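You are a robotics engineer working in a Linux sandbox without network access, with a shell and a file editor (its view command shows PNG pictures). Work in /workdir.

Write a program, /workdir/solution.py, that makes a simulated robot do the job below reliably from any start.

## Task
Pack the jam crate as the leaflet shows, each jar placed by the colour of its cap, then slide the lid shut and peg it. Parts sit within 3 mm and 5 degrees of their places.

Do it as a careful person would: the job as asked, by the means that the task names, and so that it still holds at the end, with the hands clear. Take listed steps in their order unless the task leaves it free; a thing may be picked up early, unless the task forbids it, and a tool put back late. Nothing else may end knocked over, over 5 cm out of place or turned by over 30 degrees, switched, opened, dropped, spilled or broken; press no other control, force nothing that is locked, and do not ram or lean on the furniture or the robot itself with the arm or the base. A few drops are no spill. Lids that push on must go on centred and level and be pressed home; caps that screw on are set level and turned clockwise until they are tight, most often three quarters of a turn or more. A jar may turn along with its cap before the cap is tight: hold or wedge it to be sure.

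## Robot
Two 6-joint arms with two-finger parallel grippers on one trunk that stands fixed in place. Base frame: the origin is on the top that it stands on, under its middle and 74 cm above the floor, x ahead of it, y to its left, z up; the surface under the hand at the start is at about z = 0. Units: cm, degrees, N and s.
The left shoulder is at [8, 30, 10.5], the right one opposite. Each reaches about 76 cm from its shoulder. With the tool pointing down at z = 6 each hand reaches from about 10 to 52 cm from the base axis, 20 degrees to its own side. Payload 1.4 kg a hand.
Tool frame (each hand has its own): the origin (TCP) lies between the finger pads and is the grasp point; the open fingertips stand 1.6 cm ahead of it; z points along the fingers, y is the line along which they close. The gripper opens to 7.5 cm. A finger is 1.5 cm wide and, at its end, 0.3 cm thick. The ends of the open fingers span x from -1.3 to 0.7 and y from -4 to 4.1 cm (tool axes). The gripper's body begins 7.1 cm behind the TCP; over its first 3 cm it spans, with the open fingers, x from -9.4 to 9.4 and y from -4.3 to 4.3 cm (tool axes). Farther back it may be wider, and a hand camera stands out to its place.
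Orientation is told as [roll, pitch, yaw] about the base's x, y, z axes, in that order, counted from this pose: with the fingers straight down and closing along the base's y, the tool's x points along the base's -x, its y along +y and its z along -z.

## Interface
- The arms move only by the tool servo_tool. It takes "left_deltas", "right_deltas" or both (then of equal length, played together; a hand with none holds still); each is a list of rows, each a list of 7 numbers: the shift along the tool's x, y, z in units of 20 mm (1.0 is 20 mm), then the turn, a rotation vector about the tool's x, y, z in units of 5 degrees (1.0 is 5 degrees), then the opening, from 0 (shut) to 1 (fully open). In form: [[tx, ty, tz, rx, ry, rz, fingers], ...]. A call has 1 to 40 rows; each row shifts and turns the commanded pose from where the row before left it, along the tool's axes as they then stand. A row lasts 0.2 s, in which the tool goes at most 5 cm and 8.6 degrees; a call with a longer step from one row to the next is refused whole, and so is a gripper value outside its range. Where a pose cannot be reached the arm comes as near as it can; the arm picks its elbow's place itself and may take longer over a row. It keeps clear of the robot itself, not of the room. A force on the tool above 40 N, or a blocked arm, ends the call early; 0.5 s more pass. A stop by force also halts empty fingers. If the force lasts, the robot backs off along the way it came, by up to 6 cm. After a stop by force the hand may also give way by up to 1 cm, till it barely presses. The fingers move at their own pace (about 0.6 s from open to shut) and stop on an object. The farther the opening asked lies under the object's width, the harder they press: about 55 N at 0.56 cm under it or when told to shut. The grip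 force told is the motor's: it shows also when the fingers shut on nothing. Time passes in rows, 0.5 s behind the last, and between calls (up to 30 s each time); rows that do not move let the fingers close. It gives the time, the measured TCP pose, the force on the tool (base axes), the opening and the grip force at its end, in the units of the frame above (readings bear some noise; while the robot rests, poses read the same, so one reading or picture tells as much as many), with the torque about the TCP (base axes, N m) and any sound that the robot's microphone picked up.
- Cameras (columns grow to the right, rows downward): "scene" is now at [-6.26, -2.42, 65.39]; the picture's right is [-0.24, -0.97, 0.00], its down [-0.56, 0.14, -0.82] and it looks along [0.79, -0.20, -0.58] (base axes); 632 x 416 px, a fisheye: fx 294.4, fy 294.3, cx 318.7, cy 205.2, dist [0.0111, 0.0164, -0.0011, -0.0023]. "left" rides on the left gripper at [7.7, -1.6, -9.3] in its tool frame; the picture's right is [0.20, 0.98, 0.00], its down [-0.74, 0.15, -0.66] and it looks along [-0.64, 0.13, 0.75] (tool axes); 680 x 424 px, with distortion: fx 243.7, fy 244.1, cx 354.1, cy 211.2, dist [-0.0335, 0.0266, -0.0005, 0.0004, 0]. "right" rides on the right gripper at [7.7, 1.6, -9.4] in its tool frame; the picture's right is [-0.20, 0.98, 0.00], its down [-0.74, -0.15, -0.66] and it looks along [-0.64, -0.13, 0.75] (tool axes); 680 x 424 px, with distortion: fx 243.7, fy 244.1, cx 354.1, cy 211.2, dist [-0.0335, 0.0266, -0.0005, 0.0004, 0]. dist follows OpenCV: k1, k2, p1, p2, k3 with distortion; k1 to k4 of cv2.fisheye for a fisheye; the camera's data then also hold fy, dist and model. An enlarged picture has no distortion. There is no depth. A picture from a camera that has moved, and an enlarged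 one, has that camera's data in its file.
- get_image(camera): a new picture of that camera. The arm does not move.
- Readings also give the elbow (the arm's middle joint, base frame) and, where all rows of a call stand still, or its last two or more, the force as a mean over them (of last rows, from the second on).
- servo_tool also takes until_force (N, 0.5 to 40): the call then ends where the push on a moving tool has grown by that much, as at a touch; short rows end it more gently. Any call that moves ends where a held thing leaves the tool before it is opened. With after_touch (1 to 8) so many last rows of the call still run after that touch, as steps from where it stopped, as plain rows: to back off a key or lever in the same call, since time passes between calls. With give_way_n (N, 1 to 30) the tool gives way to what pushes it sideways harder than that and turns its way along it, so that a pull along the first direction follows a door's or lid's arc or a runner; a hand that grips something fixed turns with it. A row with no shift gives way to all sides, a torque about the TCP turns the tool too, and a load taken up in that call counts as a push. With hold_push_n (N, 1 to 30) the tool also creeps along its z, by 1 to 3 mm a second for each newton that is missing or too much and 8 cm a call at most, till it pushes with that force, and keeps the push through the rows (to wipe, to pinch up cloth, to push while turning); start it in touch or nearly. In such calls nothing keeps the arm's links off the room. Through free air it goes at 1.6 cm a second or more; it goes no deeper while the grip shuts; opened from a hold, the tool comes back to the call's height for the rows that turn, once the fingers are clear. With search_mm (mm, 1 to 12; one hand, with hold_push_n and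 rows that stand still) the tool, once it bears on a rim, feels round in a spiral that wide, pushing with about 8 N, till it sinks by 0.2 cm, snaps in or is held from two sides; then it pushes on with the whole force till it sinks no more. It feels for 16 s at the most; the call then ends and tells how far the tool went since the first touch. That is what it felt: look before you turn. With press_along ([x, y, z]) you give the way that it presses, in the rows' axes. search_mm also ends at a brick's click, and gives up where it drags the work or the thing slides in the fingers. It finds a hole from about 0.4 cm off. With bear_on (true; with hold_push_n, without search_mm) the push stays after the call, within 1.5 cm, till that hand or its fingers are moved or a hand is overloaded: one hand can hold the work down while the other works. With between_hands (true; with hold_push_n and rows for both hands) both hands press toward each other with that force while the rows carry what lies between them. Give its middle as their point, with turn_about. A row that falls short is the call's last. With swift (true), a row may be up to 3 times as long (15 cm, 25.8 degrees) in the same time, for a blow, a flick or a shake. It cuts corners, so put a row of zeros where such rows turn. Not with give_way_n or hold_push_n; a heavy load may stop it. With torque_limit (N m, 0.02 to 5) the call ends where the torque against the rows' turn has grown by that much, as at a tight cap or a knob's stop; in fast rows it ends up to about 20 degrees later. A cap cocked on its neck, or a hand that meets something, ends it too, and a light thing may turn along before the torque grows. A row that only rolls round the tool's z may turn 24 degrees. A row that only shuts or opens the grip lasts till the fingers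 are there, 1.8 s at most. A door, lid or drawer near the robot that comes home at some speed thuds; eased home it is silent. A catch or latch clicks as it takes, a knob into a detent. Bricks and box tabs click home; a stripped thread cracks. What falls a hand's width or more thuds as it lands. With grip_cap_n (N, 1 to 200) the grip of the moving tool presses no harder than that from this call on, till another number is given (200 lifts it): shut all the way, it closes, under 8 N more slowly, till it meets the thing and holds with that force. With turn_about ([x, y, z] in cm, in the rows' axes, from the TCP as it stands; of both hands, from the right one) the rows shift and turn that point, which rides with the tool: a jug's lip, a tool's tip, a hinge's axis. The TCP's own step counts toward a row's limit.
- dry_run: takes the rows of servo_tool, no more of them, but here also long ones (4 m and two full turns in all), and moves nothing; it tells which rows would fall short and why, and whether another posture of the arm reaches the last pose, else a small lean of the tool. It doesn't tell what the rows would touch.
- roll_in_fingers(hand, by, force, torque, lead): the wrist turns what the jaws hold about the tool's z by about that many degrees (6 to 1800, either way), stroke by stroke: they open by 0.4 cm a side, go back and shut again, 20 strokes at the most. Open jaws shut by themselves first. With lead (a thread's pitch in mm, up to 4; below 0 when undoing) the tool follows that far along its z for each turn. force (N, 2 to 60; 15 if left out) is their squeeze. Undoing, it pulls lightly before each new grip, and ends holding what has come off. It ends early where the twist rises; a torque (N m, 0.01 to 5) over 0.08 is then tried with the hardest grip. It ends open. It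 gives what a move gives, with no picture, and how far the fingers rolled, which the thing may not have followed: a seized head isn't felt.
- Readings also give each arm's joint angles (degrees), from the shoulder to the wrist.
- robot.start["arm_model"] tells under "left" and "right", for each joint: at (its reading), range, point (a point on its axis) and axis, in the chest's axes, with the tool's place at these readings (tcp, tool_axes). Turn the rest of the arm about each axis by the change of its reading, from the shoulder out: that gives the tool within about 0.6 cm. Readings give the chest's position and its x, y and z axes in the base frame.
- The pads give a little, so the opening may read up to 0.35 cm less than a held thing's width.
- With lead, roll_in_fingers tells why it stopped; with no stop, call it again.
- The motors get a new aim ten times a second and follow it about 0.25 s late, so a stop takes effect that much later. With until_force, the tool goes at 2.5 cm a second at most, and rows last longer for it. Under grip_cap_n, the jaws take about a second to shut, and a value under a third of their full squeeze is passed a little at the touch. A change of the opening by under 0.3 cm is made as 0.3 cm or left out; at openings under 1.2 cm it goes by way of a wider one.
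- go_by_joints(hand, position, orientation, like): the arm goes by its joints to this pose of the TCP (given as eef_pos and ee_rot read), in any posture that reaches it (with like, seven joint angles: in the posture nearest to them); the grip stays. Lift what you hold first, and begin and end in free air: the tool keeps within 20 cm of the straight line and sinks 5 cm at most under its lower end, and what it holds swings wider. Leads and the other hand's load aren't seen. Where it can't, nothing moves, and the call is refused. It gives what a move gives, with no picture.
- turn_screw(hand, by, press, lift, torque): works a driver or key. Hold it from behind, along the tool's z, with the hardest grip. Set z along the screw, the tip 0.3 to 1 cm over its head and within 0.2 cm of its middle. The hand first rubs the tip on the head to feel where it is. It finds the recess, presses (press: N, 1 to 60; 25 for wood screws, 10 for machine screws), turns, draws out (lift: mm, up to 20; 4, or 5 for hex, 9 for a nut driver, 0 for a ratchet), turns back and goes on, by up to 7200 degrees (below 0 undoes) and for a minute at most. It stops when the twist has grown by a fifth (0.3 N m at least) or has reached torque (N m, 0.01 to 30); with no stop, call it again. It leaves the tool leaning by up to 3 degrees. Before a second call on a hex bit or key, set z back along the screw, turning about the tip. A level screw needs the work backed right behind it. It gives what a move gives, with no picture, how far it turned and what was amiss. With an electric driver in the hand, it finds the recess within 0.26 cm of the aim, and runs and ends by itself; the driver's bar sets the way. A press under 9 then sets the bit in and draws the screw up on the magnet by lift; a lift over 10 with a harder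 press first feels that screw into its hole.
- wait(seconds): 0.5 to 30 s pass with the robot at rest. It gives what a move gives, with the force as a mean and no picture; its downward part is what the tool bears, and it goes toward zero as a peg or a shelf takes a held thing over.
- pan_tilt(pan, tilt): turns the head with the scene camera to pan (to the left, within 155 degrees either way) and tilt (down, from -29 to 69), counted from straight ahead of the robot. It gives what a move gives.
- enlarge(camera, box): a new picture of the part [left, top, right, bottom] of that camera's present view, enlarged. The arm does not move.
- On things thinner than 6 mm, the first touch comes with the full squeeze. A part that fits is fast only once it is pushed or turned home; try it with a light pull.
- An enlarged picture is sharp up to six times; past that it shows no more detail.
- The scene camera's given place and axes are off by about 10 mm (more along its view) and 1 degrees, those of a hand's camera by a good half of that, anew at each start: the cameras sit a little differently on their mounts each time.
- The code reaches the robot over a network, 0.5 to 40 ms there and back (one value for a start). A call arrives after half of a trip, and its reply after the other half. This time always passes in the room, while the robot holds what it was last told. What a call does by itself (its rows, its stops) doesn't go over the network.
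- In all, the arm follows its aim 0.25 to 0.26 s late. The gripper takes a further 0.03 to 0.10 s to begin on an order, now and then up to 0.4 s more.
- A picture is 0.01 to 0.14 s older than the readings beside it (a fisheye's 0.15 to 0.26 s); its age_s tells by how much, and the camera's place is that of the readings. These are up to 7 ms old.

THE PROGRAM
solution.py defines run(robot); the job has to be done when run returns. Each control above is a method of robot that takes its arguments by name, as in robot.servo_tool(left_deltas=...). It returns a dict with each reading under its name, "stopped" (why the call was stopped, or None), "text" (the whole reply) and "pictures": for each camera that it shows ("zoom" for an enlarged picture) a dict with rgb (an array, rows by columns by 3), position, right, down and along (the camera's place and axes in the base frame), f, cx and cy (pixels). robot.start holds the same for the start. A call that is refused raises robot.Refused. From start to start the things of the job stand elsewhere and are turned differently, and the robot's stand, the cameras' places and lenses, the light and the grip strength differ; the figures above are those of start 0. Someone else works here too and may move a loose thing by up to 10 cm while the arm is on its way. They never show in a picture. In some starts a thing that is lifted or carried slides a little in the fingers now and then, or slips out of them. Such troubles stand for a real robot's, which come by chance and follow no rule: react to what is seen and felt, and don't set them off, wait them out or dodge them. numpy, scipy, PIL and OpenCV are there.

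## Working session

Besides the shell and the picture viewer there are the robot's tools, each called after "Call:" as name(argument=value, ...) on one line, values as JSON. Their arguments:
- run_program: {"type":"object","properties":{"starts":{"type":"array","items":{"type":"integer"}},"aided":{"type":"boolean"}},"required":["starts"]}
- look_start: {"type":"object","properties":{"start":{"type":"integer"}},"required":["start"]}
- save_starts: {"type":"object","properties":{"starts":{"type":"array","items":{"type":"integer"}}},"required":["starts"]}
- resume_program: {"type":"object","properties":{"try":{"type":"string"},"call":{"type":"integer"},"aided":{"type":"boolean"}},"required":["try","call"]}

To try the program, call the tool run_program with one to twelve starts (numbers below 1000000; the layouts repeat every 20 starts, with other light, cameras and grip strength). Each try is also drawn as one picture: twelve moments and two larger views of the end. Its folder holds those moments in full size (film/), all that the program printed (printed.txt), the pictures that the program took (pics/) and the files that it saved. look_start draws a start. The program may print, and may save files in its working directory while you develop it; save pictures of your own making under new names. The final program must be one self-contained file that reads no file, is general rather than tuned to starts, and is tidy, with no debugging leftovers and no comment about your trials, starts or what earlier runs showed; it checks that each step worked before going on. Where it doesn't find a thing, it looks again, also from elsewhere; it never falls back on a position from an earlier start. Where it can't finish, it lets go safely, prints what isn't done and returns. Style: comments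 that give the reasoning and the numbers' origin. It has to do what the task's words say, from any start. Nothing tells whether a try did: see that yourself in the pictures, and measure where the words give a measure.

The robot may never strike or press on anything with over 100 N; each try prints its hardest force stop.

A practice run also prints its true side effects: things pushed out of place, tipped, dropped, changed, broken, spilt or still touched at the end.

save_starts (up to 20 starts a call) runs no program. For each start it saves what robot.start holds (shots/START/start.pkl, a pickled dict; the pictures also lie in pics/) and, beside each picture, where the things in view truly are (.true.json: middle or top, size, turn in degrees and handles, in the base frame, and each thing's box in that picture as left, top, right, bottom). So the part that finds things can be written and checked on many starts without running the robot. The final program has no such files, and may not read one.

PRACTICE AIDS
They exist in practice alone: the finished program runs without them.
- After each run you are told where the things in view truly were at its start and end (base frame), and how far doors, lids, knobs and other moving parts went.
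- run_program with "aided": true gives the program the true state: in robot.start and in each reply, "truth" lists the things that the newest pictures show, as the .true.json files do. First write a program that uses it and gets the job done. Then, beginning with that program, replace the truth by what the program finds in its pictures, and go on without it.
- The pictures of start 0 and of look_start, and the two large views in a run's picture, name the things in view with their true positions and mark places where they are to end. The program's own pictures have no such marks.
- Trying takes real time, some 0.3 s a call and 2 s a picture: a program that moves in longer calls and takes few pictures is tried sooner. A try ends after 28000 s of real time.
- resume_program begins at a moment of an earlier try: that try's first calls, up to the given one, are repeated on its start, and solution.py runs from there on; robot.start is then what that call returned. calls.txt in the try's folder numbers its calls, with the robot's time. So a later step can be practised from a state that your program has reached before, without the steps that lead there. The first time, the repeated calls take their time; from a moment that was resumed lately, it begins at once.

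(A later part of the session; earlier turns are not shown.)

```bash
cd /workdir && cat src/f_arm.py src/g_find.py
```

```text
# ---------------------------------------------------------------- moving an arm

FULL_GAP = 7.5


class Trouble(Exception):
    """A step did not work as planned."""


class Arm:
    """One arm. Its poses are true ones, as far as the belief knows the errors of its readings."""

    # The unexplained rest of the arm's error; it is a new one after some 8 cm of travel.
    SLACK = [0.08] * 3 + [0.15] * 3
    # Sigmas of the arm's foot, of its hand, of the joints' zeros and of their bending; they add up to some degrees.
    ERRORS = [0.6] * 3 + [0.5] * 3 + [0.25] * 3 + [0.2] * 3 + [2.4] * 6 + [0.8] * 6 + SLACK

    def __init__(self, robot, belief, side):
        self.robot, self.belief, self.side = robot, belief, side
        self.chain = Chain(robot.start, side)
        self.parts = belief.add(self.ERRORS)
        self.base, self.tip, self.offsets, self.sag, self.slack = self.parts.reshape(5, 6)
        # Each joint comes to rest at its aim + bias - friction * direction + give * lever of the load.
        # All three are learnt on the way; the load is counted in jars and the lever in units of 10 cm.
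        self.lag = np.array([[0, 0.24, 0], [0.1, 0.55, 0.16], [0, 0.52, 0.13], [0.1, 0.38, 1.2], [0, 0.42, 1.1], [0, 0.33, 0]])
        self.lag_spread = np.array([np.diag([0.25, 0.12, 0.3 * give]) ** 2 for give in self.lag[:, 2]])
        self.angles, self.opening, self.held, self.load = None, 1.0, None, 0.0
        self.read(robot.start)
        self.aim, self.aim_known = self.reading, False
        self.mount = inverse(self.reading) @ Picture(robot.start["pictures"][side]).told
        self.camera = Frame(belief, self, self.mount, [0.35, 0.4, 0.75, 0.2, 0.2, 0.3])
        self.fingers = Thing(belief, "fingers", None)
        self.fingers.put(self, np.eye(4), (0,) * 6)

    def read(self, reply):
        side = self.side
        turned = Rotation.from_euler("xyz", reply[side + "_ee_rot"], degrees=True).as_matrix()
        self.gap = reply[side + "_finger_gap"]
        self.force = np.array(reply[side + "_force"], float)
        reading = pose(reply[side + "_eef_pos"], turned @ DOWN)
        guess = np.array(reply[side + "_joint angles"], float)[self.chain.real]
        if self.angles is not None:
            way = six_of(inverse(self.reading) @ reading)
            self.belief.fade(self.slack, np.exp(-length(way[:3]) / 8 - length(way[3:]) / 30), self.SLACK)
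        angles = self.chain.solve(reading, guess)
        self.reading, self.angles = reading, guess if angles is None else angles

    def pose_at(self, angles, x):
        """The true pose at these readings: the joints are off by constants and bend under the hand's weight."""
        bent = self.chain.forward(angles + x[self.offsets] + x[self.sag] * self.chain.levers(angles, (-3, 0, -14)))[0]
        return nudge(x[self.base]) @ bent @ nudge(x[self.tip] + x[self.slack])

    def pose(self, x=None):
        return self.pose_at(self.angles, self.belief.x if x is None else x)

    def distance_to(self, T):
        return length((T - self.pose())[:3, 3])

    def angles_for(self, T, guess=None):
        """The readings at which the tool truly has pose T, or None."""
        angles = self.chain.solve(T, self.chain.seed(T) if guess is None else guess)
        for _ in range(3):
            if angles is None:
                return None
            wanted = self.chain.forward(angles)[0] @ inverse(self.pose_at(angles, self.belief.x)) @ T
            angles = self.chain.solve(wanted, angles)
        return angles

    def room(self, *poses):
        """The least room on the way through these poses, in degrees to a joint limit; below 0 if out of reach.

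        The hand and its camera also have to stay clear of the head's pole and of the arm's own foot.
        """
        angles, least = None, 90.0
        for T in poses:
            angles = self.angles_for(T, angles)
            if angles is None or self.chain.room(angles) < 0:
                return -90.0
            told = self.chain.forward(angles)[0]
            *camera, height = carry(told, (8.5, 0, -9.3))
            gap = min(length(camera) - 5, length(camera - self.chain.foot) - 8 + max(0, height - 20),
                      length(told[:2, 3] - self.chain.foot) - 13)
            least = min(least, self.chain.room(angles), 10 * gap)
        return least

    def eased(self, T, pivot=None, radius=0.0):
        """Pose T, tipped outward about pivot as far as the wrist needs it high up, and raised
        so that nothing within radius of the pivot dips."""
        pivot = T[:3, 3] if pivot is None else pivot
        bearing = np.radians(self.chain.bearing(T[:3, 3]))
        for tilt in range(0, 36, 2):
            tipped = turn(tilt * np.array([np.sin(bearing), -np.cos(bearing), 0]))
            W = pose(pivot + [0, 0, radius * np.sin(np.radians(tilt))], tipped) @ pose(-pivot) @ T
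            if self.room(W) > 2.5:
                return W
        raise Trouble(f"the {self.side} arm does not reach {T[:3, 3].round(1)}")

    def limbs(self):
        """The arm from its shoulder to its hand's camera, in the tool's frame."""
        T, _, points = self.chain.forward(self.angles)
        return limb_shape([*carry(inverse(T), points[1:5]), np.array([-4.4, 0, -13]), np.array([6, 0, -13])], 4.6)

    def look(self):
        return Picture(self.robot.get_image(camera=self.side)["pictures"][self.side])

    def play(self, aims):
        """Send the aims as rows. A call that ends early leaves the true aim unknown."""
        for first in range(0, len(aims), 40):
            rows = []
            for T in aims[first:first + 40]:
                step = six_of(inverse(self.aim) @ T)
                rows.append([*map(float, step[:3] / 2), *map(float, step[3:] / 5), self.opening])
                self.aim = T
            reply = self.robot.servo_tool(**{self.side + "_deltas": rows})
            self.read(reply)
            if reply["stopped"] or "out of reach" in reply["text"]:
                self.aim, self.aim_known = self.reading, False
                raise Trouble(f"the {self.side} arm stopped: {reply['stopped'] or 'out of reach'}")

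    def pin_aim(self):
        """In free air: set the aim outright, since rows only add to it."""
        if not self.aim_known:
            turned = Rotation.from_matrix(self.reading[:3, :3] @ DOWN).as_euler("xyz", degrees=True)
            reply = self.robot.go_by_joints(hand=self.side, position=self.reading[:3, 3].tolist(),
                                            orientation=turned.tolist())
            self.aim, self.aim_known = self.reading, True
            self.read(reply)

    def follow(self, path, learn=False, load=None):
        """Pass through rows of joint angles, each joint aimed ahead by its friction and its give.

        A new load is taken up or handed over within the first three rows.
        """
        aims, ways, last = [], np.zeros(6), self.angles
        old, self.load = self.load, self.load if load is None else load
        for row, angles in enumerate(path):
            # A joint that has under 0.12 degrees to go is better left sticking where it is.
            moves = np.abs(angles - last) > 0.12
            ways, last = np.where(moves, np.sign(angles - last), ways), np.where(moves, angles, last)
            borne = self.load + (old - self.load) * max(0, 1 - (row + 1) / min(3, len(path)))
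            causes = np.c_[np.ones(6), -ways, borne * self.chain.levers(angles, (0, 0, 3.5))]
            aimed = np.clip(angles - (self.lag * causes).sum(1), *(self.chain.limits + [0.3, -0.3]).T)
            aims += between(aims[-1] if aims else self.aim, self.chain.forward(aimed)[0], 4.8, 8.3)
        travel = np.abs(path[-1] - self.angles)
        self.play(aims)
        if learn and self.aim_known:
            self.learn_lag(self.angles - aimed, causes, travel)

    def learn_lag(self, lags, causes, travel):
        """A Kalman filter for each joint; its landings scatter by 0.17 degrees."""
        for j, slope in enumerate(causes):
            self.lag_spread[j, 0, 0] += 0.03**2 + (0.004 * min(travel.max(), 30)) ** 2
            miss = lags[j] - slope @ self.lag[j]
            if travel[j] > 0.8 and abs(miss) < 1.5:
                gain = self.lag_spread[j] @ slope / (slope @ self.lag_spread[j] @ slope + 0.17**2)
                self.lag[j] += gain * miss
                self.lag_spread[j] -= np.outer(gain, slope @ self.lag_spread[j])

    def path_to(self, poses, angles=None):
        path, angles = [], self.angles if angles is None else angles
        for T in poses:
            angles = self.angles_for(T, angles)
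            if angles is None or self.chain.room(angles) < -1.0:
                raise Trouble(f"the {self.side} arm does not reach {T[:3, 3].round(1)}")
            path.append(angles)
        return path

    def go(self, *poses, pace=1.5, learn=True, load=None):
        """Move along straight lines, pace cm a row."""
        stops = [self.pose(), *poses]
        way = [T for a, b in zip(stops, stops[1:]) for T in between(a, b, pace, 3 * pace)]
        self.follow(self.path_to(way), learn, load)

    def settle(self, T, tolerance, radius=3.0):
        """Try for a pose till it is met within tolerance; the joints stick and jump by about 1 mm."""
        for _ in range(4):
            miss = six_of(inverse(self.pose()) @ T)
            if length(np.r_[miss[:3], radius * np.radians(miss[3:]) / 2]) < tolerance:
                return
            self.go(T)

    def swing(self, T, pace=3.0, arch=0.0):
        """Move far in free air. Going by the joints stays within their limits, which a straight line may not.

        Half way the shoulder is raised by arch degrees.
        """
        self.pin_aim()
        goal = self.angles_for(T)
        if goal is None or self.chain.room(goal) < -1.0:
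            raise Trouble(f"the {self.side} arm does not reach {T[:3, 3].round(1)}")
        poses = [self.chain.forward(self.angles + share * (goal - self.angles))[0] for share in np.linspace(0, 1, 6)]
        count = 1 + sum(len(between(a, b, pace / 5, pace / 2.2)) for a, b in zip(poses, poses[1:])) * 3 // 10
        shares = (1 - np.cos(np.linspace(0, np.pi, count + 1)[1:])) / 2
        self.follow([self.angles + share * (goal - self.angles) - [0, arch * np.sin(np.pi * share), 0, 0, 0, 0]
                     for share in shares], learn=True)

    def set_gap(self, gap):
        self.opening = float(np.clip(gap / FULL_GAP, 0, 1))
        self.play([self.aim])


def between(A, B, stride, swing):
    """Poses on the straight way from A to B, at most stride cm and swing degrees apart."""
    shift, spin = B[:3, 3] - A[:3, 3], turn_of(inverse(A) @ B)
    count = max(1, int(np.ceil(max(length(shift) / stride, length(spin) / swing))))
    return [pose(A[:3, 3] + shift * k / count, A[:3, :3] @ turn(spin * k / count)) for k in range(1, count + 1)]


# ---------------------------------------------------------------- finding things


class Lookout:
    """A camera at rest, which gives an overview and enlarged pictures of places on the table."""

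    def __init__(self, robot, name, camera):
        self.robot, self.name, self.camera = robot, name, camera
        self.wide = Picture(robot.get_image(camera=name)["pictures"][name])

    def overview(self):
        return self.wide

    def look(self, centre, radius):
        """An enlarged picture of all that stands within radius of a place on the table."""
        around = np.array(ring(radius, 0) + ring(0.8 * radius, RIM)) + [centre[0], centre[1], 0]
        pixels = self.wide.pixels(carry(inverse(self.camera.pose()), around))
        half = np.clip(np.ptp(pixels, axis=0).max(), 30, self.wide.size.min() - 2) / 2
        middle = np.clip((pixels.min(0) + pixels.max(0)) / 2, half, self.wide.size - 1 - half)
        box = [int(v) for v in (*(middle - half), *(middle + half))]
        return Picture(self.robot.enlarge(camera=self.name, box=box)["pictures"]["zoom"])


class Head(Lookout):
    """The head stays turned to the middle of the table, where one fisheye picture covers all of the work."""

    def __init__(self, robot, belief):
        robot.pan_tilt(pan=0, tilt=58)
        robot.wait(seconds=0.5)
        super().__init__(robot, "scene", Frame(belief))
        self.mount = Frame(belief, None, self.wide.told, [0.8, 0.8, 2.0, 0.8, 0.8, 0.8])
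        self.camera.put(self.mount, np.eye(4), (0,) * 6)

    def overview(self):
        return self.look((32, 0), 45)

    def look(self, centre, radius):
        # Each enlargement has a small error of its own, which stands for the lens.
        self.camera.put(self.mount, np.eye(4), [0.03, 0.03, 0.15, 0.06, 0.06, 0.06])
        return super().look(centre, radius)


def sweep(picture, camera, shape, poses, area, count, paint=None):
    """The likeliest places of a shape in an area (x from, to, y from, to), best first.

    poses are its possible ones at the origin. paint is a layer of the picture, from 0 to 1,
    and points of the shape that should fall on it.
    """
    back, found = inverse(camera), []
    # Within a tile of 12 cm the same edges stay in view; an edge counts as met within about a step.
    steps = np.arange(-6, 6.1, 0.6)
    shifts = np.array([(x, y, 0) for x in steps for y in steps])
    slides = (shifts @ back[:3, :3].T)[:, None]
    middles = [np.linspace(low + 6, high - 6, max(1, int(np.ceil((high - low) / 12))))
               for low, high in (area[:2], area[2:])]
    for x, y, rest in product(*middles, poses):
        T = back @ flat(x, y) @ rest
        points, directions, _ = shape.samples(picture, T, 3)
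        if len(points) < 12:
            continue
        thin = slice(None, None, 1 + len(points) // 110)
        _, normals = outline(picture, T, points[thin], directions[thin])
        marks = nearness(picture, carry(T, points[thin]) + slides, normals, 0.5 * picture.focus[0] / T[2, 3])
        if paint is not None:
            marks += 0.4 * picture.sample(picture.pixels(carry(T, paint[1]) + slides), paint[0]).mean(1)
        grid = marks.reshape(len(steps), -1).astype(np.float32)
        peaks = np.flatnonzero((grid == cv2.dilate(grid, np.ones((3, 3)))).ravel())
        found += [(marks[i], pose(shifts[i]) @ flat(x, y) @ rest) for i in peaks[np.argsort(-marks[peaks])[:4]]]
    best = []
    for _, T in sorted(found, key=lambda entry: -entry[0]):
        if all(length(T[:3, 3] - B[:3, 3]) > 1.5 or length(turn_of(inverse(B) @ T)) > 12 for B in best):
            best.append(T)
            if len(best) == count:
                break
    return best


# The caps' hues in degrees. Strong light clips the red channel and so raises those of orange (27) and yellow (46)
# by up to 13; they are given half way.
CAP_HUES = {"red": 4, "orange": 32, "yellow": 53, "green": 117, "blue": 216, "purple": 284}
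# Points within a cap, which have its colour from whichever side it is seen.
CAP_DISC = np.array([point for radius in (0.5, 1.2, 1.8) for point in ring(radius, JAR_TALL - 0.3, count=12)])


def coloured(picture, colour):
    """A layer that is 1 where a pixel is vivid and nearer to this cap's hue than to any other's."""
    hue, vivid, _ = cv2.split(cv2.cvtColor(picture.rgb.astype(np.float32) / 255, cv2.COLOR_RGB2HSV))
    gaps = {name: np.abs(wrap(hue - middle)) for name, middle in CAP_HUES.items()}
    own = gaps[colour] <= np.minimum(np.min(list(gaps.values()), axis=0), 35)
    return (own * np.clip((vivid - 0.25) / 0.2, 0, 1)).astype(np.float32)
```

```bash
cd /workdir && cat src/h_job.py
```

```text
# ---------------------------------------------------------------- the job

# The leaflet's cells, as (cell along the crate from its closed end, side): with the open end
# to the right, red, yellow and purple go into the far row and then green, orange and blue into the near one.
# Each row's middle jar comes last, since the fingers that set an end jar down need its room.
CELLS = {"red": (-1, 1), "purple": (1, 1), "yellow": (0, 1), "green": (-1, -1), "blue": (1, -1), "orange": (0, -1)}

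# Sigmas of poses: three shifts, three turns.
UPRIGHT = np.array([1.0, 1.0, 0.03, 0.1, 0.1, 3.0])  # a thing that stands about where it is thought
NUDGED = np.array([0.12, 0.12, 0, 0, 0, 0.6])  # how far rubbing parts may have pushed the crate
IN_HOLDER = [0.15, 0.15, 0.03, 0.5, 0.1, 0.6]  # a part in its holder on the tray
CREPT = [0.03, 0.01, 0.05, 0.15, 0.4, 0.05]  # how a held part may shift between two looks
ROCKED = [0.12, 0.12, 0.12, 1.5, 1.5, 0]  # how a fallen jar may settle between two looks
PLAY = {"divider": [0.12, 0.12, 0.1, 0.5, 0.3, 1.5], "jar": [0.2, 0.2, 0.03, 0.1, 0.1, 0.01],  # a part in its place
        "lid": [0.3, 0.08, 0.05, 0.2, 0.2, 0.3], "peg": [0.06, 0.06, 0.12, 1.0, 1.0, 0.01]}

# How a jar may be met, as poses and their sigmas: on the table or its tray, or dropped at any angle onto anything.
STANDS, STANDING = flat(0, 0, TRAY_FLOOR / 2), [0.8, 0.8, TRAY_FLOOR / 2, 0.1, 0.1, 0.01]
TUMBLES = [flat(0, 0, z, yaw) @ nudge((0, 0, 0, 0, tilt, 0)) @ pose((0, 0, -JAR_TALL / 2))
           for z in (3.8, 6.8, 9.8) for tilt in (0, 20, 40, 65, 90) for yaw in range(0, 360, 15 if tilt else 360)]
ASTRAY = [1.2, 1.2, 1.2, 9, 9, 0.01]

SHIFT_ALLOWED, TURN_ALLOWED = 0.3, 5.0  # how far the task lets a part be off its place
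WORK_YAW = -90.0  # the crate is packed with its open end toward the parts tray, where the lid has room
TABLE = (8, 50, -42, 48)  # the part of the table that is searched: x from, to, y from, to
CLEAR_Z = 10.2  # carried things pass at this height, over the crate's rim and the jars


class Lost(Trouble):
    """A thing is not where it was believed to be."""


def grip_pose(x, tip_z, lean, heading=180.0):
    """The tool in a thing's frame, with the middle of its fingertips at x and tip_z."""
    return tool_pose((x, 0, tip_z), heading, lean) @ pose((-0.15, 0, -1.6))


class Part(Thing):
    """A thing to be fitted: by which arm, how it is gripped and where it belongs in the crate."""

    def __init__(self, belief, name, shape, arm, grip, width, opening, place, holder=None):
        super().__init__(belief, name, shape)
        self.arm, self.grip, self.width, self.opening, self.release = arm, grip, width, opening, opening
        self.place, self.holder = place, holder
        self.fitted, self.astray, self.source, self.resets = False, False, None, 0
        self.round, self.kind = bool(shape.drums), name.split()[-1]
        self.weight = {"jar": 1.0, "lid": 0.25}.get(self.kind, 0.0)
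        self.radius = float(np.abs(shape.corners[:, :2]).max())
        # A part slides downward and turns about the pads; it turns less if it hangs right under them.
        self.pivot = carry(grip, (0, 0, 1.0))
        self.slide = [0.08, 0.02, 0.5, 0.4, 2.0 if self.round else 5.0, 0.1]

    @property
    def waiting(self):
        return not self.fitted and self.arm.held is not self

    @property
    def gripped(self):
        """Whether the shut fingers stand at the part's width; their pads give by about 1 mm."""
        return abs(self.arm.gap - self.width + 0.1) < 0.09 + 0.08 * self.width


class Jar(Part):
    """A jar is held by its cap, since its cell leaves no room for fingers beside the glass."""

    def __init__(self, belief, colour, arms):
        super().__init__(belief, f"{colour} jar", jar_shape(), arms[0], grip_pose(0, JAR_TALL - 1.1, 0), 2 * CAP_RADIUS,
                         None, None)
        self.colour, self.arms = colour, arms
        self.plan_grip(inside=False)

    def plan_grip(self, inside):
        """Upright fingers across the cell's diagonal, their flaring sides toward the crate's middle, fit
        beside walls and neighbours. Coming from the tray, the left hand reaches over the rim like that only at the
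        closed end; farther on it has to lean, and closes along the crate.

        A jar may slide by a centimetre while it is carried, so the grip is deep; but the glass's shoulder
        and the dividers' tops are 1.6 under the cap's top, and a leaning fingertip dips by 0.2 more.
        """
        along, side = CELLS[self.colour]
        if inside or along < 0:
            depth, lean, heading = 1.1 if inside else 1.45, 0, side * (-135 if along > 0 else -45)
        else:
            depth, lean, heading = 1.25, 20, 90
        self.arm = self.arms[inside and along > 0]
        self.grip = grip_pose(0, JAR_TALL - depth, lean, 0)
        self.width = 2 * CAP_RADIUS
        self.opening = self.width + (0.65 if inside else 1.6)
        self.place = flat(along * CELL_X, side * CELL_Y, FLOOR, heading)
        # Round a middle jar leaning fingers open till their backs, 0.48 thick, have its neighbours in their places.
        self.release = 2 * (CELL_X - CAP_RADIUS - 0.48) if lean and not along else self.width + 0.35


class Job:
    def __init__(self, robot):
        self.robot = robot
        belief = self.belief = Belief()
        self.head = Head(robot, belief)
        self.right, self.left = right, left = Arm(robot, belief, "right"), Arm(robot, belief, "left")
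        self.crate = Thing(belief, "crate", crate_shape())
        self.parts_tray = Thing(belief, "parts tray", tray_shape(14, 13.5, 2.2), 8)
        self.jar_tray = Thing(belief, "jar tray", tray_shape(9, 13.5, 1.6), 8)
        self.long = Part(belief, "long divider", divider_shape(9, (-NOTCH_X, NOTCH_X), 2.6, DIVIDER_TALL), right,
                         grip_pose(0, DIVIDER_TALL - 2.0, 15), DIVIDER_THICK, 2.4,
                         flat(0, 0, FLOOR), flat(0, 10.5, TRAY_FLOOR))
        # A short divider is gripped off its middle, where the long one will cross it.
        self.shorts = [Part(belief, f"{n} short divider", divider_shape(5.95, (0,), 0, 2.6), right,
                            grip_pose(2.1, DIVIDER_TALL - 1.8, 20), DIVIDER_THICK, 2.0,
                            flat(side * NOTCH_X, 0, FLOOR, -90), flat(side * 6.8, 5.0, TRAY_FLOOR))
                       for n, side in (("first", -1), ("second", 1))]
        self.jars = [Jar(belief, colour, (left, right)) for colour in CELLS]
        self.lid = Part(belief, "lid", lid_shape(), right, grip_pose(1.8, LID_THICK + 0.45, 15), 1.56, 4.0,
                        flat(CRATE_X - LID_X, 0, SILL + 0.02), flat(-2.2, -5.5, 1.8))
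        self.peg = Part(belief, "peg", peg_shape(), right, grip_pose(0, PEG_TALL - 1.25, 15), 2 * HEAD_RADIUS, 4.0,
                        flat(PEG_X, 0, SILL + LID_THICK - HEAD_FOOT), flat(10.8, -6.0, TRAY_FLOOR))
        self.kit = [self.long, *self.shorts, self.lid, self.peg]
        self.steps = [[self.long], self.shorts, self.jars, [self.lid], [self.peg]]
        self.parts = sum(self.steps, [])
        self.things = [self.crate, self.parts_tray, self.jar_tray, *self.parts]
        self.working, self.slant = None, 0
        # The open fingers show how each camera sits on its mount.
        for arm in (right, left):
            arm.fingers.shape = finger_shape(arm.gap)
            fit = self.fit(arm.fingers, arm.camera, Picture(robot.start["pictures"][arm.side]))
            if fit.share > 0.6:
                fit.accept()

    # ------------------------------------------------------------ looking

    def screens(self, camera, thing):
        """All that may stand between a camera and a thing."""
        screens = [(t.shape, t.seen_from(camera), 0.03) for t in self.things if t is not thing and t.known]
        for arm in (self.right, self.left):
            hand = arm.fingers.seen_from(camera)
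            if thing is not arm.fingers:
                screens.append((finger_shape(arm.gap), hand, 0.1))
            if camera is not arm.camera:
                screens.append((arm.limbs(), hand, 0.0))
        return screens

    def fit(self, thing, camera, picture, leeway=(0,) * 6):
        return Fit(thing, camera, picture, self.screens(camera, thing), leeway)

    def match(self, thing, camera, picture):
        """Correct the belief by how a thing shows in a picture: True if seen, False if missing, None if unclear.

        Clutter alone gives a share of about 0.5, the thing itself 0.7 to 1. That a thing has moved is
        believed only where nothing else can pass for it: in the fingers, or if it is the crate.
        """
        fit = self.fit(thing, camera, picture)
        if fit.count < 12:
            return None
        is_crate = thing is self.crate
        may_move = fit.count > 150 if is_crate else thing.parent is camera.parent
        if may_move and (fit.share < (0.9 if is_crate else 0.75) or fit.oddness > 12):
            moved = self.fit(thing, camera, picture, 6 * NUDGED if is_crate else thing.slide)
            if moved.count > 0.7 * fit.count and moved.merit > max(fit.merit + 0.05, 0.7):
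                fit = moved
        if fit.share < 0.65 and fit.count > 60:
            return False
        # Half a match is not enough for the crate, which has many parallel edges.
        if fit.share < (0.74 if is_crate else 0.65) or fit.oddness > 40:
            return None
        fit.accept()
        return True

    def see(self, arm, *needed, aids=()):
        """Take a picture with a hand's camera; aids are further things that help to place that camera."""
        picture = arm.look()
        for thing in aids:
            self.match(thing, arm.camera, picture)
        for thing in needed:
            if thing in self.jars and thing.astray:
                thing.loosen(ROCKED)
            if not self.match(thing, arm.camera, picture):
                raise Lost(f"the {thing.name} is not where it should be")
        return picture

    def close_up(self, eye, *things, margin=1.5):
        corners = np.vstack([carry(thing.pose(), thing.shape.corners) for thing in things])[:, :2]
        centre = (corners.min(0) + corners.max(0)) / 2
        return eye.look(centre, margin + max(np.linalg.norm(corners - centre, axis=1).max(), 5))

    def oversee(self, *things):
        """A second view from the head, which sees lengths that the hand's camera sees end-on."""
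        picture = self.close_up(self.head, *things)
        return [self.cap_fits(thing, self.head.camera, picture) and self.match(thing, self.head.camera, picture)
                for thing in things]

    def cap_fits(self, thing, camera, picture):
        """Whether the place where a jar's cap should show has that cap's colour; other things always pass."""
        if thing not in self.jars:
            return True
        pixels = picture.pixels(carry(thing.seen_from(camera), CAP_DISC))
        return bool(picture.sample(pixels[None], coloured(picture, thing.colour)).mean() > 0.4)

    def park(self, arm):
        goal = arm.eased(tool_pose((25, 39 if arm is self.left else -39, 17), 0, 10))
        if arm.distance_to(goal) > 3:
            arm.swing(goal)

    # ------------------------------------------------------------ searching

    def survey(self):
        """With both hands out of the way, make sure where the crate and all loose parts are."""
        self.park(self.right)
        self.park(self.left)
        self.working = None
        self.seek(self.crate, self.find_crate)
        kit, jars = ([part for part in parts if part.waiting] for parts in (self.kit, self.jars))
        for part in kit:
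            self.seek(part, self.find_in_holder, self.find_in_crate, self.find_lid, self.find_with_tray)
        # The jars are sought before their tray, since they hide much of its rim. One that fell may have moved others.
        for jar in [jar for jar in jars if not self.still_there(jar)]:
            self.seek(jar, self.find_in_crate, self.find_jar)
        if not self.jar_tray.known:
            self.seek(self.jar_tray, self.find_jar_tray)
        for jar in jars:
            if jar.parent is None and not jar.astray:
                on_tray = all(np.abs(jar.seen_from(self.jar_tray)[:2, 3]) < self.jar_tray.shape.corners.max(0)[:2])
                jar.assume(None, lambda T: [T[2, 3] - TRAY_FLOOR * on_tray], [0.05])
        # What has come to rest about in its place is left to the inspection at the end of its step.
        for part in kit + jars:
            part.fitted = part.parent is self.crate and self.misfit(part) < 2

    def still_there(self, thing):
        """Whether the head sees a thing where it was last; if not, that place is forgotten."""
        if thing.known and not self.oversee(thing)[0]:
            thing.rest = None
        return thing.known

    def seek(self, thing, *finders):
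        """If a thing is not where it was last seen, search from the head, then from each hand in two directions."""
        if self.still_there(thing):
            return
        for arm, heading in (None, 0), (self.right, 10), (self.left, -10), (self.right, 65), (self.left, -65):
            if arm is None or arm.held is None:
                thing.rest, thing.astray = None, False
                eye = self.head if arm is None else self.peer(arm, heading)
                found = any(finder(thing, eye) for finder in finders)
                if arm is not None:
                    self.park(arm)
                if found:
                    return
        thing.rest = None
        raise Lost(f"the {thing.name} is not to be seen")

    def peer(self, arm, heading):
        """Use a hand's camera as a lookout; the large things that are known tell where it stands."""
        arm.opening = 1.0
        arm.swing(arm.eased(flat(*arm.chain.foot, 0, heading) @ tool_pose((18, 0, 19), 0, 10)))
        eye = Lookout(self.robot, arm.side, arm.camera)
        for thing in (self.crate, self.lid):
            if thing.known:
                self.match(thing, eye.camera, eye.overview())
        return eye

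    def choose(self, thing, eye, picture, parent, poses, sigmas):
        """Put a thing at that one of some poses from which it fits a picture best."""
        def merit(T):
            thing.put(parent, T, sigmas)
            fit = self.fit(thing, eye.camera, picture)
            return fit.merit * (fit.count > 30)
        thing.put(parent, max(poses, key=merit), sigmas)

    def locate(self, thing, eye, picture, least=0.7):
        """Like match, for a thing whose place was only guessed; so the picture says nothing of the camera's."""
        fit = self.fit(thing, eye.camera, picture)
        if fit.count < 30 or fit.share < least:
            thing.rest = None
            return False
        thing.loosen([30, 30, 0, 0, 0, 0 if thing.shape.drums else 60])
        fit.accept()
        return True

    def find(self, thing, eye, area, sigmas=UPRIGHT, height=0.0, least=0.7):
        """Search an area for a thing that stands flat, then make sure in a close picture which way round it is."""
        overview = eye.overview()
        poses = sweep(overview, eye.camera.pose(), thing.shape, [flat(0, 0, height, yaw) for yaw in range(0, 360, 5)], area, 4)
        if not poses:
            return False
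        self.choose(thing, eye, overview, None, poses, sigmas)
        picture = self.close_up(eye, thing, margin=3)
        self.choose(thing, eye, picture, None, [thing.rest, thing.rest @ flat(0, 0, 0, 180)], sigmas)
        return self.locate(thing, eye, picture, least)

    def find_crate(self, crate, eye):
        """It is usually between the trays."""
        return any(self.find(crate, eye, area, least=0.75) for area in ((14, 46, -16, 20), TABLE))

    def find_with_tray(self, part, eye):
        """The parts tray is sought together with all that stands in its holders, first on the right."""
        tray = self.parts_tray
        rim, untouched = tray.shape, [other for other in self.kit if other.source is None]
        for other in untouched:
            other.rest = None
        tray.shape = joined([(rim, np.eye(4))] + [(other.shape, other.holder) for other in untouched])
        try:
            found = any(self.find(tray, eye, area, least=0.6) for area in ((20, 44, -40, -10), TABLE))
        finally:
            tray.shape = rim
        for other in untouched:
            other.put(tray, other.holder, IN_HOLDER)
        return found and self.find_in_holder(part, eye)

    def find_jar_tray(self, tray, eye):
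        x, y = np.median([jar.pose()[:2, 3] for jar in self.jars], axis=0)
        return self.find(tray, eye, (x - 6, x + 6, y - 6, y + 6), least=0.6)

    def find_in_crate(self, part, eye):
        """A part that the hand has had may be in its place; the lid may be anywhere along its grooves."""
        if part.source is None:
            return False
        shifts = range(18) if part is self.lid else [0]
        picture = self.close_up(eye, self.crate, margin=1.5 + max(shifts) / 2)
        self.choose(part, eye, picture, self.crate, [flat(x, 0) @ part.place for x in shifts], PLAY[part.kind])
        # The crate's rim passes for a lid that is all but shut, but such a lid would hide the caps at the open end.
        if part is self.lid and self.lid_depth() > 8 and any(
                self.cap_fits(jar, eye.camera, picture) for jar in self.jars if CELLS[jar.colour][0] > 0):
            return False
        return (self.cap_fits(part, eye.camera, picture) and self.fit(part, eye.camera, picture).share > 0.75
                and self.match(part, eye.camera, picture))

    def find_in_holder(self, part, eye):
        part.put(self.parts_tray, part.holder, IN_HOLDER)
        return part.known and self.match(part, eye.camera, self.close_up(eye, part))

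    def find_lid(self, part, eye):
        """A dropped lid lies before the crate, perhaps on the edge of something, and is still taken by its handle."""
        area = (*TABLE[:3], self.crate.pose()[1, 3] - CRATE_X)
        return part is self.lid and part.source is not None and self.find(part, eye, area, [1, 1, 0.8, 4, 4, 3], 1.0, 0.75)

    def jar_guesses(self, jar, eye):
        """Likely poses of a jar, by its outline and its cap's colour, with their sigmas; standing ones come first."""
        overview = eye.overview()
        paint = coloured(overview, jar.colour), CAP_DISC
        for poses, sigmas, count in ([STANDS], STANDING, 3), (TUMBLES, ASTRAY, 12):
            for guess in sweep(overview, eye.camera.pose(), jar.shape, poses, TABLE, count, paint):
                yield guess, sigmas
        if jar.source is not None:
            yield jar.source, ASTRAY

    def find_jar(self, jar, eye):
        """Find a jar anywhere on the table. One that leans, or has landed away from where it was taken, is astray.

        A fit's evidence is its share above clutter's, weighed by the number of its points; chance gives up to 3.
        """
        most, best = 3.4, None
        for guess, sigmas in self.jar_guesses(jar, eye):
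            jar.put(None, guess, sigmas)
            picture = self.close_up(eye, jar, margin=4)
            fit = self.fit(jar, eye.camera, picture)
            T, evidence = eye.camera.pose() @ fit.pose, (fit.share - 0.5) * np.sqrt(fit.count)
            jar.put(None, T, sigmas)
            # A jar neither shares its room with other things nor floats: its axis is about a radius from them.
            gap = self.clearance(jar, carry(T, [(0, 0, z) for z in (2.0, 3.4, 4.8)]))
            if evidence > most and abs(gap - JAR_RADIUS) < 1.5 and self.cap_fits(jar, eye.camera, picture):
                most, best = evidence, T
                moved = jar.source is not None and length((T - jar.source)[:2, 3]) > 4
                jar.astray = bool(moved or T[2, 2] < np.cos(np.radians(5)))
                if sigmas is STANDING and fit.share > 0.78 and not moved:
                    break
        if best is None:
            return False
        jar.put(None, *((best, ASTRAY) if jar.astray else (flat(*best[:2, 3]) @ STANDS, STANDING)))
        return self.locate(jar, eye, self.close_up(eye, jar, margin=4))

    # ------------------------------------------------------------ bringing the crate round

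    def work_place(self):
        """Where the crate can turn freely between the trays, near enough for both hands."""
        def free(point):
            gaps = [length(point) - 5.5]
            for thing in self.things:
                if thing is not self.crate and thing.parent is None and thing.known:
                    local = carry(inverse(thing.pose()), (*point, 0))[:2]
                    gaps.append(length(np.maximum(np.abs(local) - np.abs(thing.shape.corners[:, :2]).max(0), 0)))
            return min(gaps) - np.hypot(CRATE_X, CRATE_Y)
        points = [np.array([x, y]) for x in np.arange(22, 27, 0.5) for y in np.arange(-5, 9, 0.25)]
        return max(points, key=lambda point: min(free(point), 1.2) - 0.12 * length(point - (23, 2.5)))

    def drag_plan(self, place):
        """The arm, the grip on a wall and the crate's poses that bring it farthest toward its work pose."""
        start = self.crate.pose()
        yaw, spin = yaw_of(start), wrap(WORK_YAW - yaw_of(start))
        wall_y, wall_x = (CRATE_Y + INNER_Y) / 2, (CRATE_X + INNER_X) / 2
        walls = [flat(0, wall_y), flat(0, -wall_y), flat(-wall_x, 0, 0, 90)]
        depth = 1.2 if any(jar.fitted for jar in self.jars) else 2.6  # the fingers stay over the caps
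        for share in (1, 0.6, 0.3, 0):
            steps = int(np.ceil(abs(share * spin) / 20))
            poses = [flat(*start[:2, 3], 0, yaw), flat(*place, 0, yaw)]
            poses += [flat(*place, 0, yaw + share * spin * (k + 1) / steps) for k in range(steps)]
            plans = []
            for arm in [arm for arm in (self.right, self.left) if arm.held is None]:
                for wall in walls:
                    for heading in (0, 180):
                        grip = wall @ grip_pose(0, RIM - depth, 12, heading)
                        tools = [pose((0, 0, 4)) @ poses[0] @ grip] + [T @ grip for T in poses] + [pose((0, 0, 4)) @ poses[-1] @ grip]
                        plans.append((arm.room(*tools), arm, grip, poses))
            best = max(plans, key=lambda plan: plan[0])
            if best[0] > 4:
                return best[1:]
        raise Trouble("no grip on the crate is in reach")

    def bring_crate(self):
        """Drag the crate to its work pose by one wall. Once packing has begun it may stand twice as far off."""
        slack = 2 if self.long.fitted else 1
        for _ in range(4):
            place = self.work_place()
            now = self.crate.pose()
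            if length(now[:2, 3] - place) < 1.5 * slack and abs(wrap(yaw_of(now) - WORK_YAW)) < 4 * slack:
                return
            arm, grip, poses = self.drag_plan(place)
            self.view_crate(arm)
            arm.set_gap(3.2)
            arm.swing(arm.eased(pose((0, 0, 7)) @ self.crate.pose() @ grip))
            self.see(arm, self.crate)
            arm.go(arm.eased(pose((0, 0, 3.8)) @ self.crate.pose() @ grip))
            self.see(arm, self.crate)
            arm.go(self.crate.pose() @ grip, pace=1.0)
            arm.set_gap(0)
            if not 0.6 < arm.gap < 1.7:
                raise Lost("the fingers missed the crate's wall")
            self.crate.hang_on(arm)
            arm.go(*[T @ grip for T in poses[1:]], pace=1.2, learn=False)
            self.set_crate_down()
            arm.set_gap(3.2)
            arm.go(arm.eased(pose((0, 0, 4)) @ arm.pose()), arm.eased(pose((0, 0, 7)) @ arm.pose()))
            self.see(arm, self.crate)
            self.park(arm)
        raise Trouble("the crate does not come round")

    def set_crate_down(self):
        now = self.crate.pose()
        self.crate.put(None, flat(*now[:2, 3], 0, yaw_of(now)), UPRIGHT * [0.5, 0.5, 1, 1, 1, 1])

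    def view_crate(self, arm):
        """Look at the whole crate from the arm's own side."""
        centre = self.crate.pose()[:3, 3]
        heading = arm.chain.bearing(centre) + 12 * self.slant
        arm.opening = 1.0
        arm.swing(arm.eased(flat(*centre[:2], 0, heading) @ tool_pose((-7, 0, 18), 0, 15)))
        # Had the crate been moved, the hand's picture alone would pass that off as an error of the arm.
        if self.oversee(self.crate) == [False]:
            raise Lost("the crate is not where it should be")
        self.see(arm, self.crate)
```

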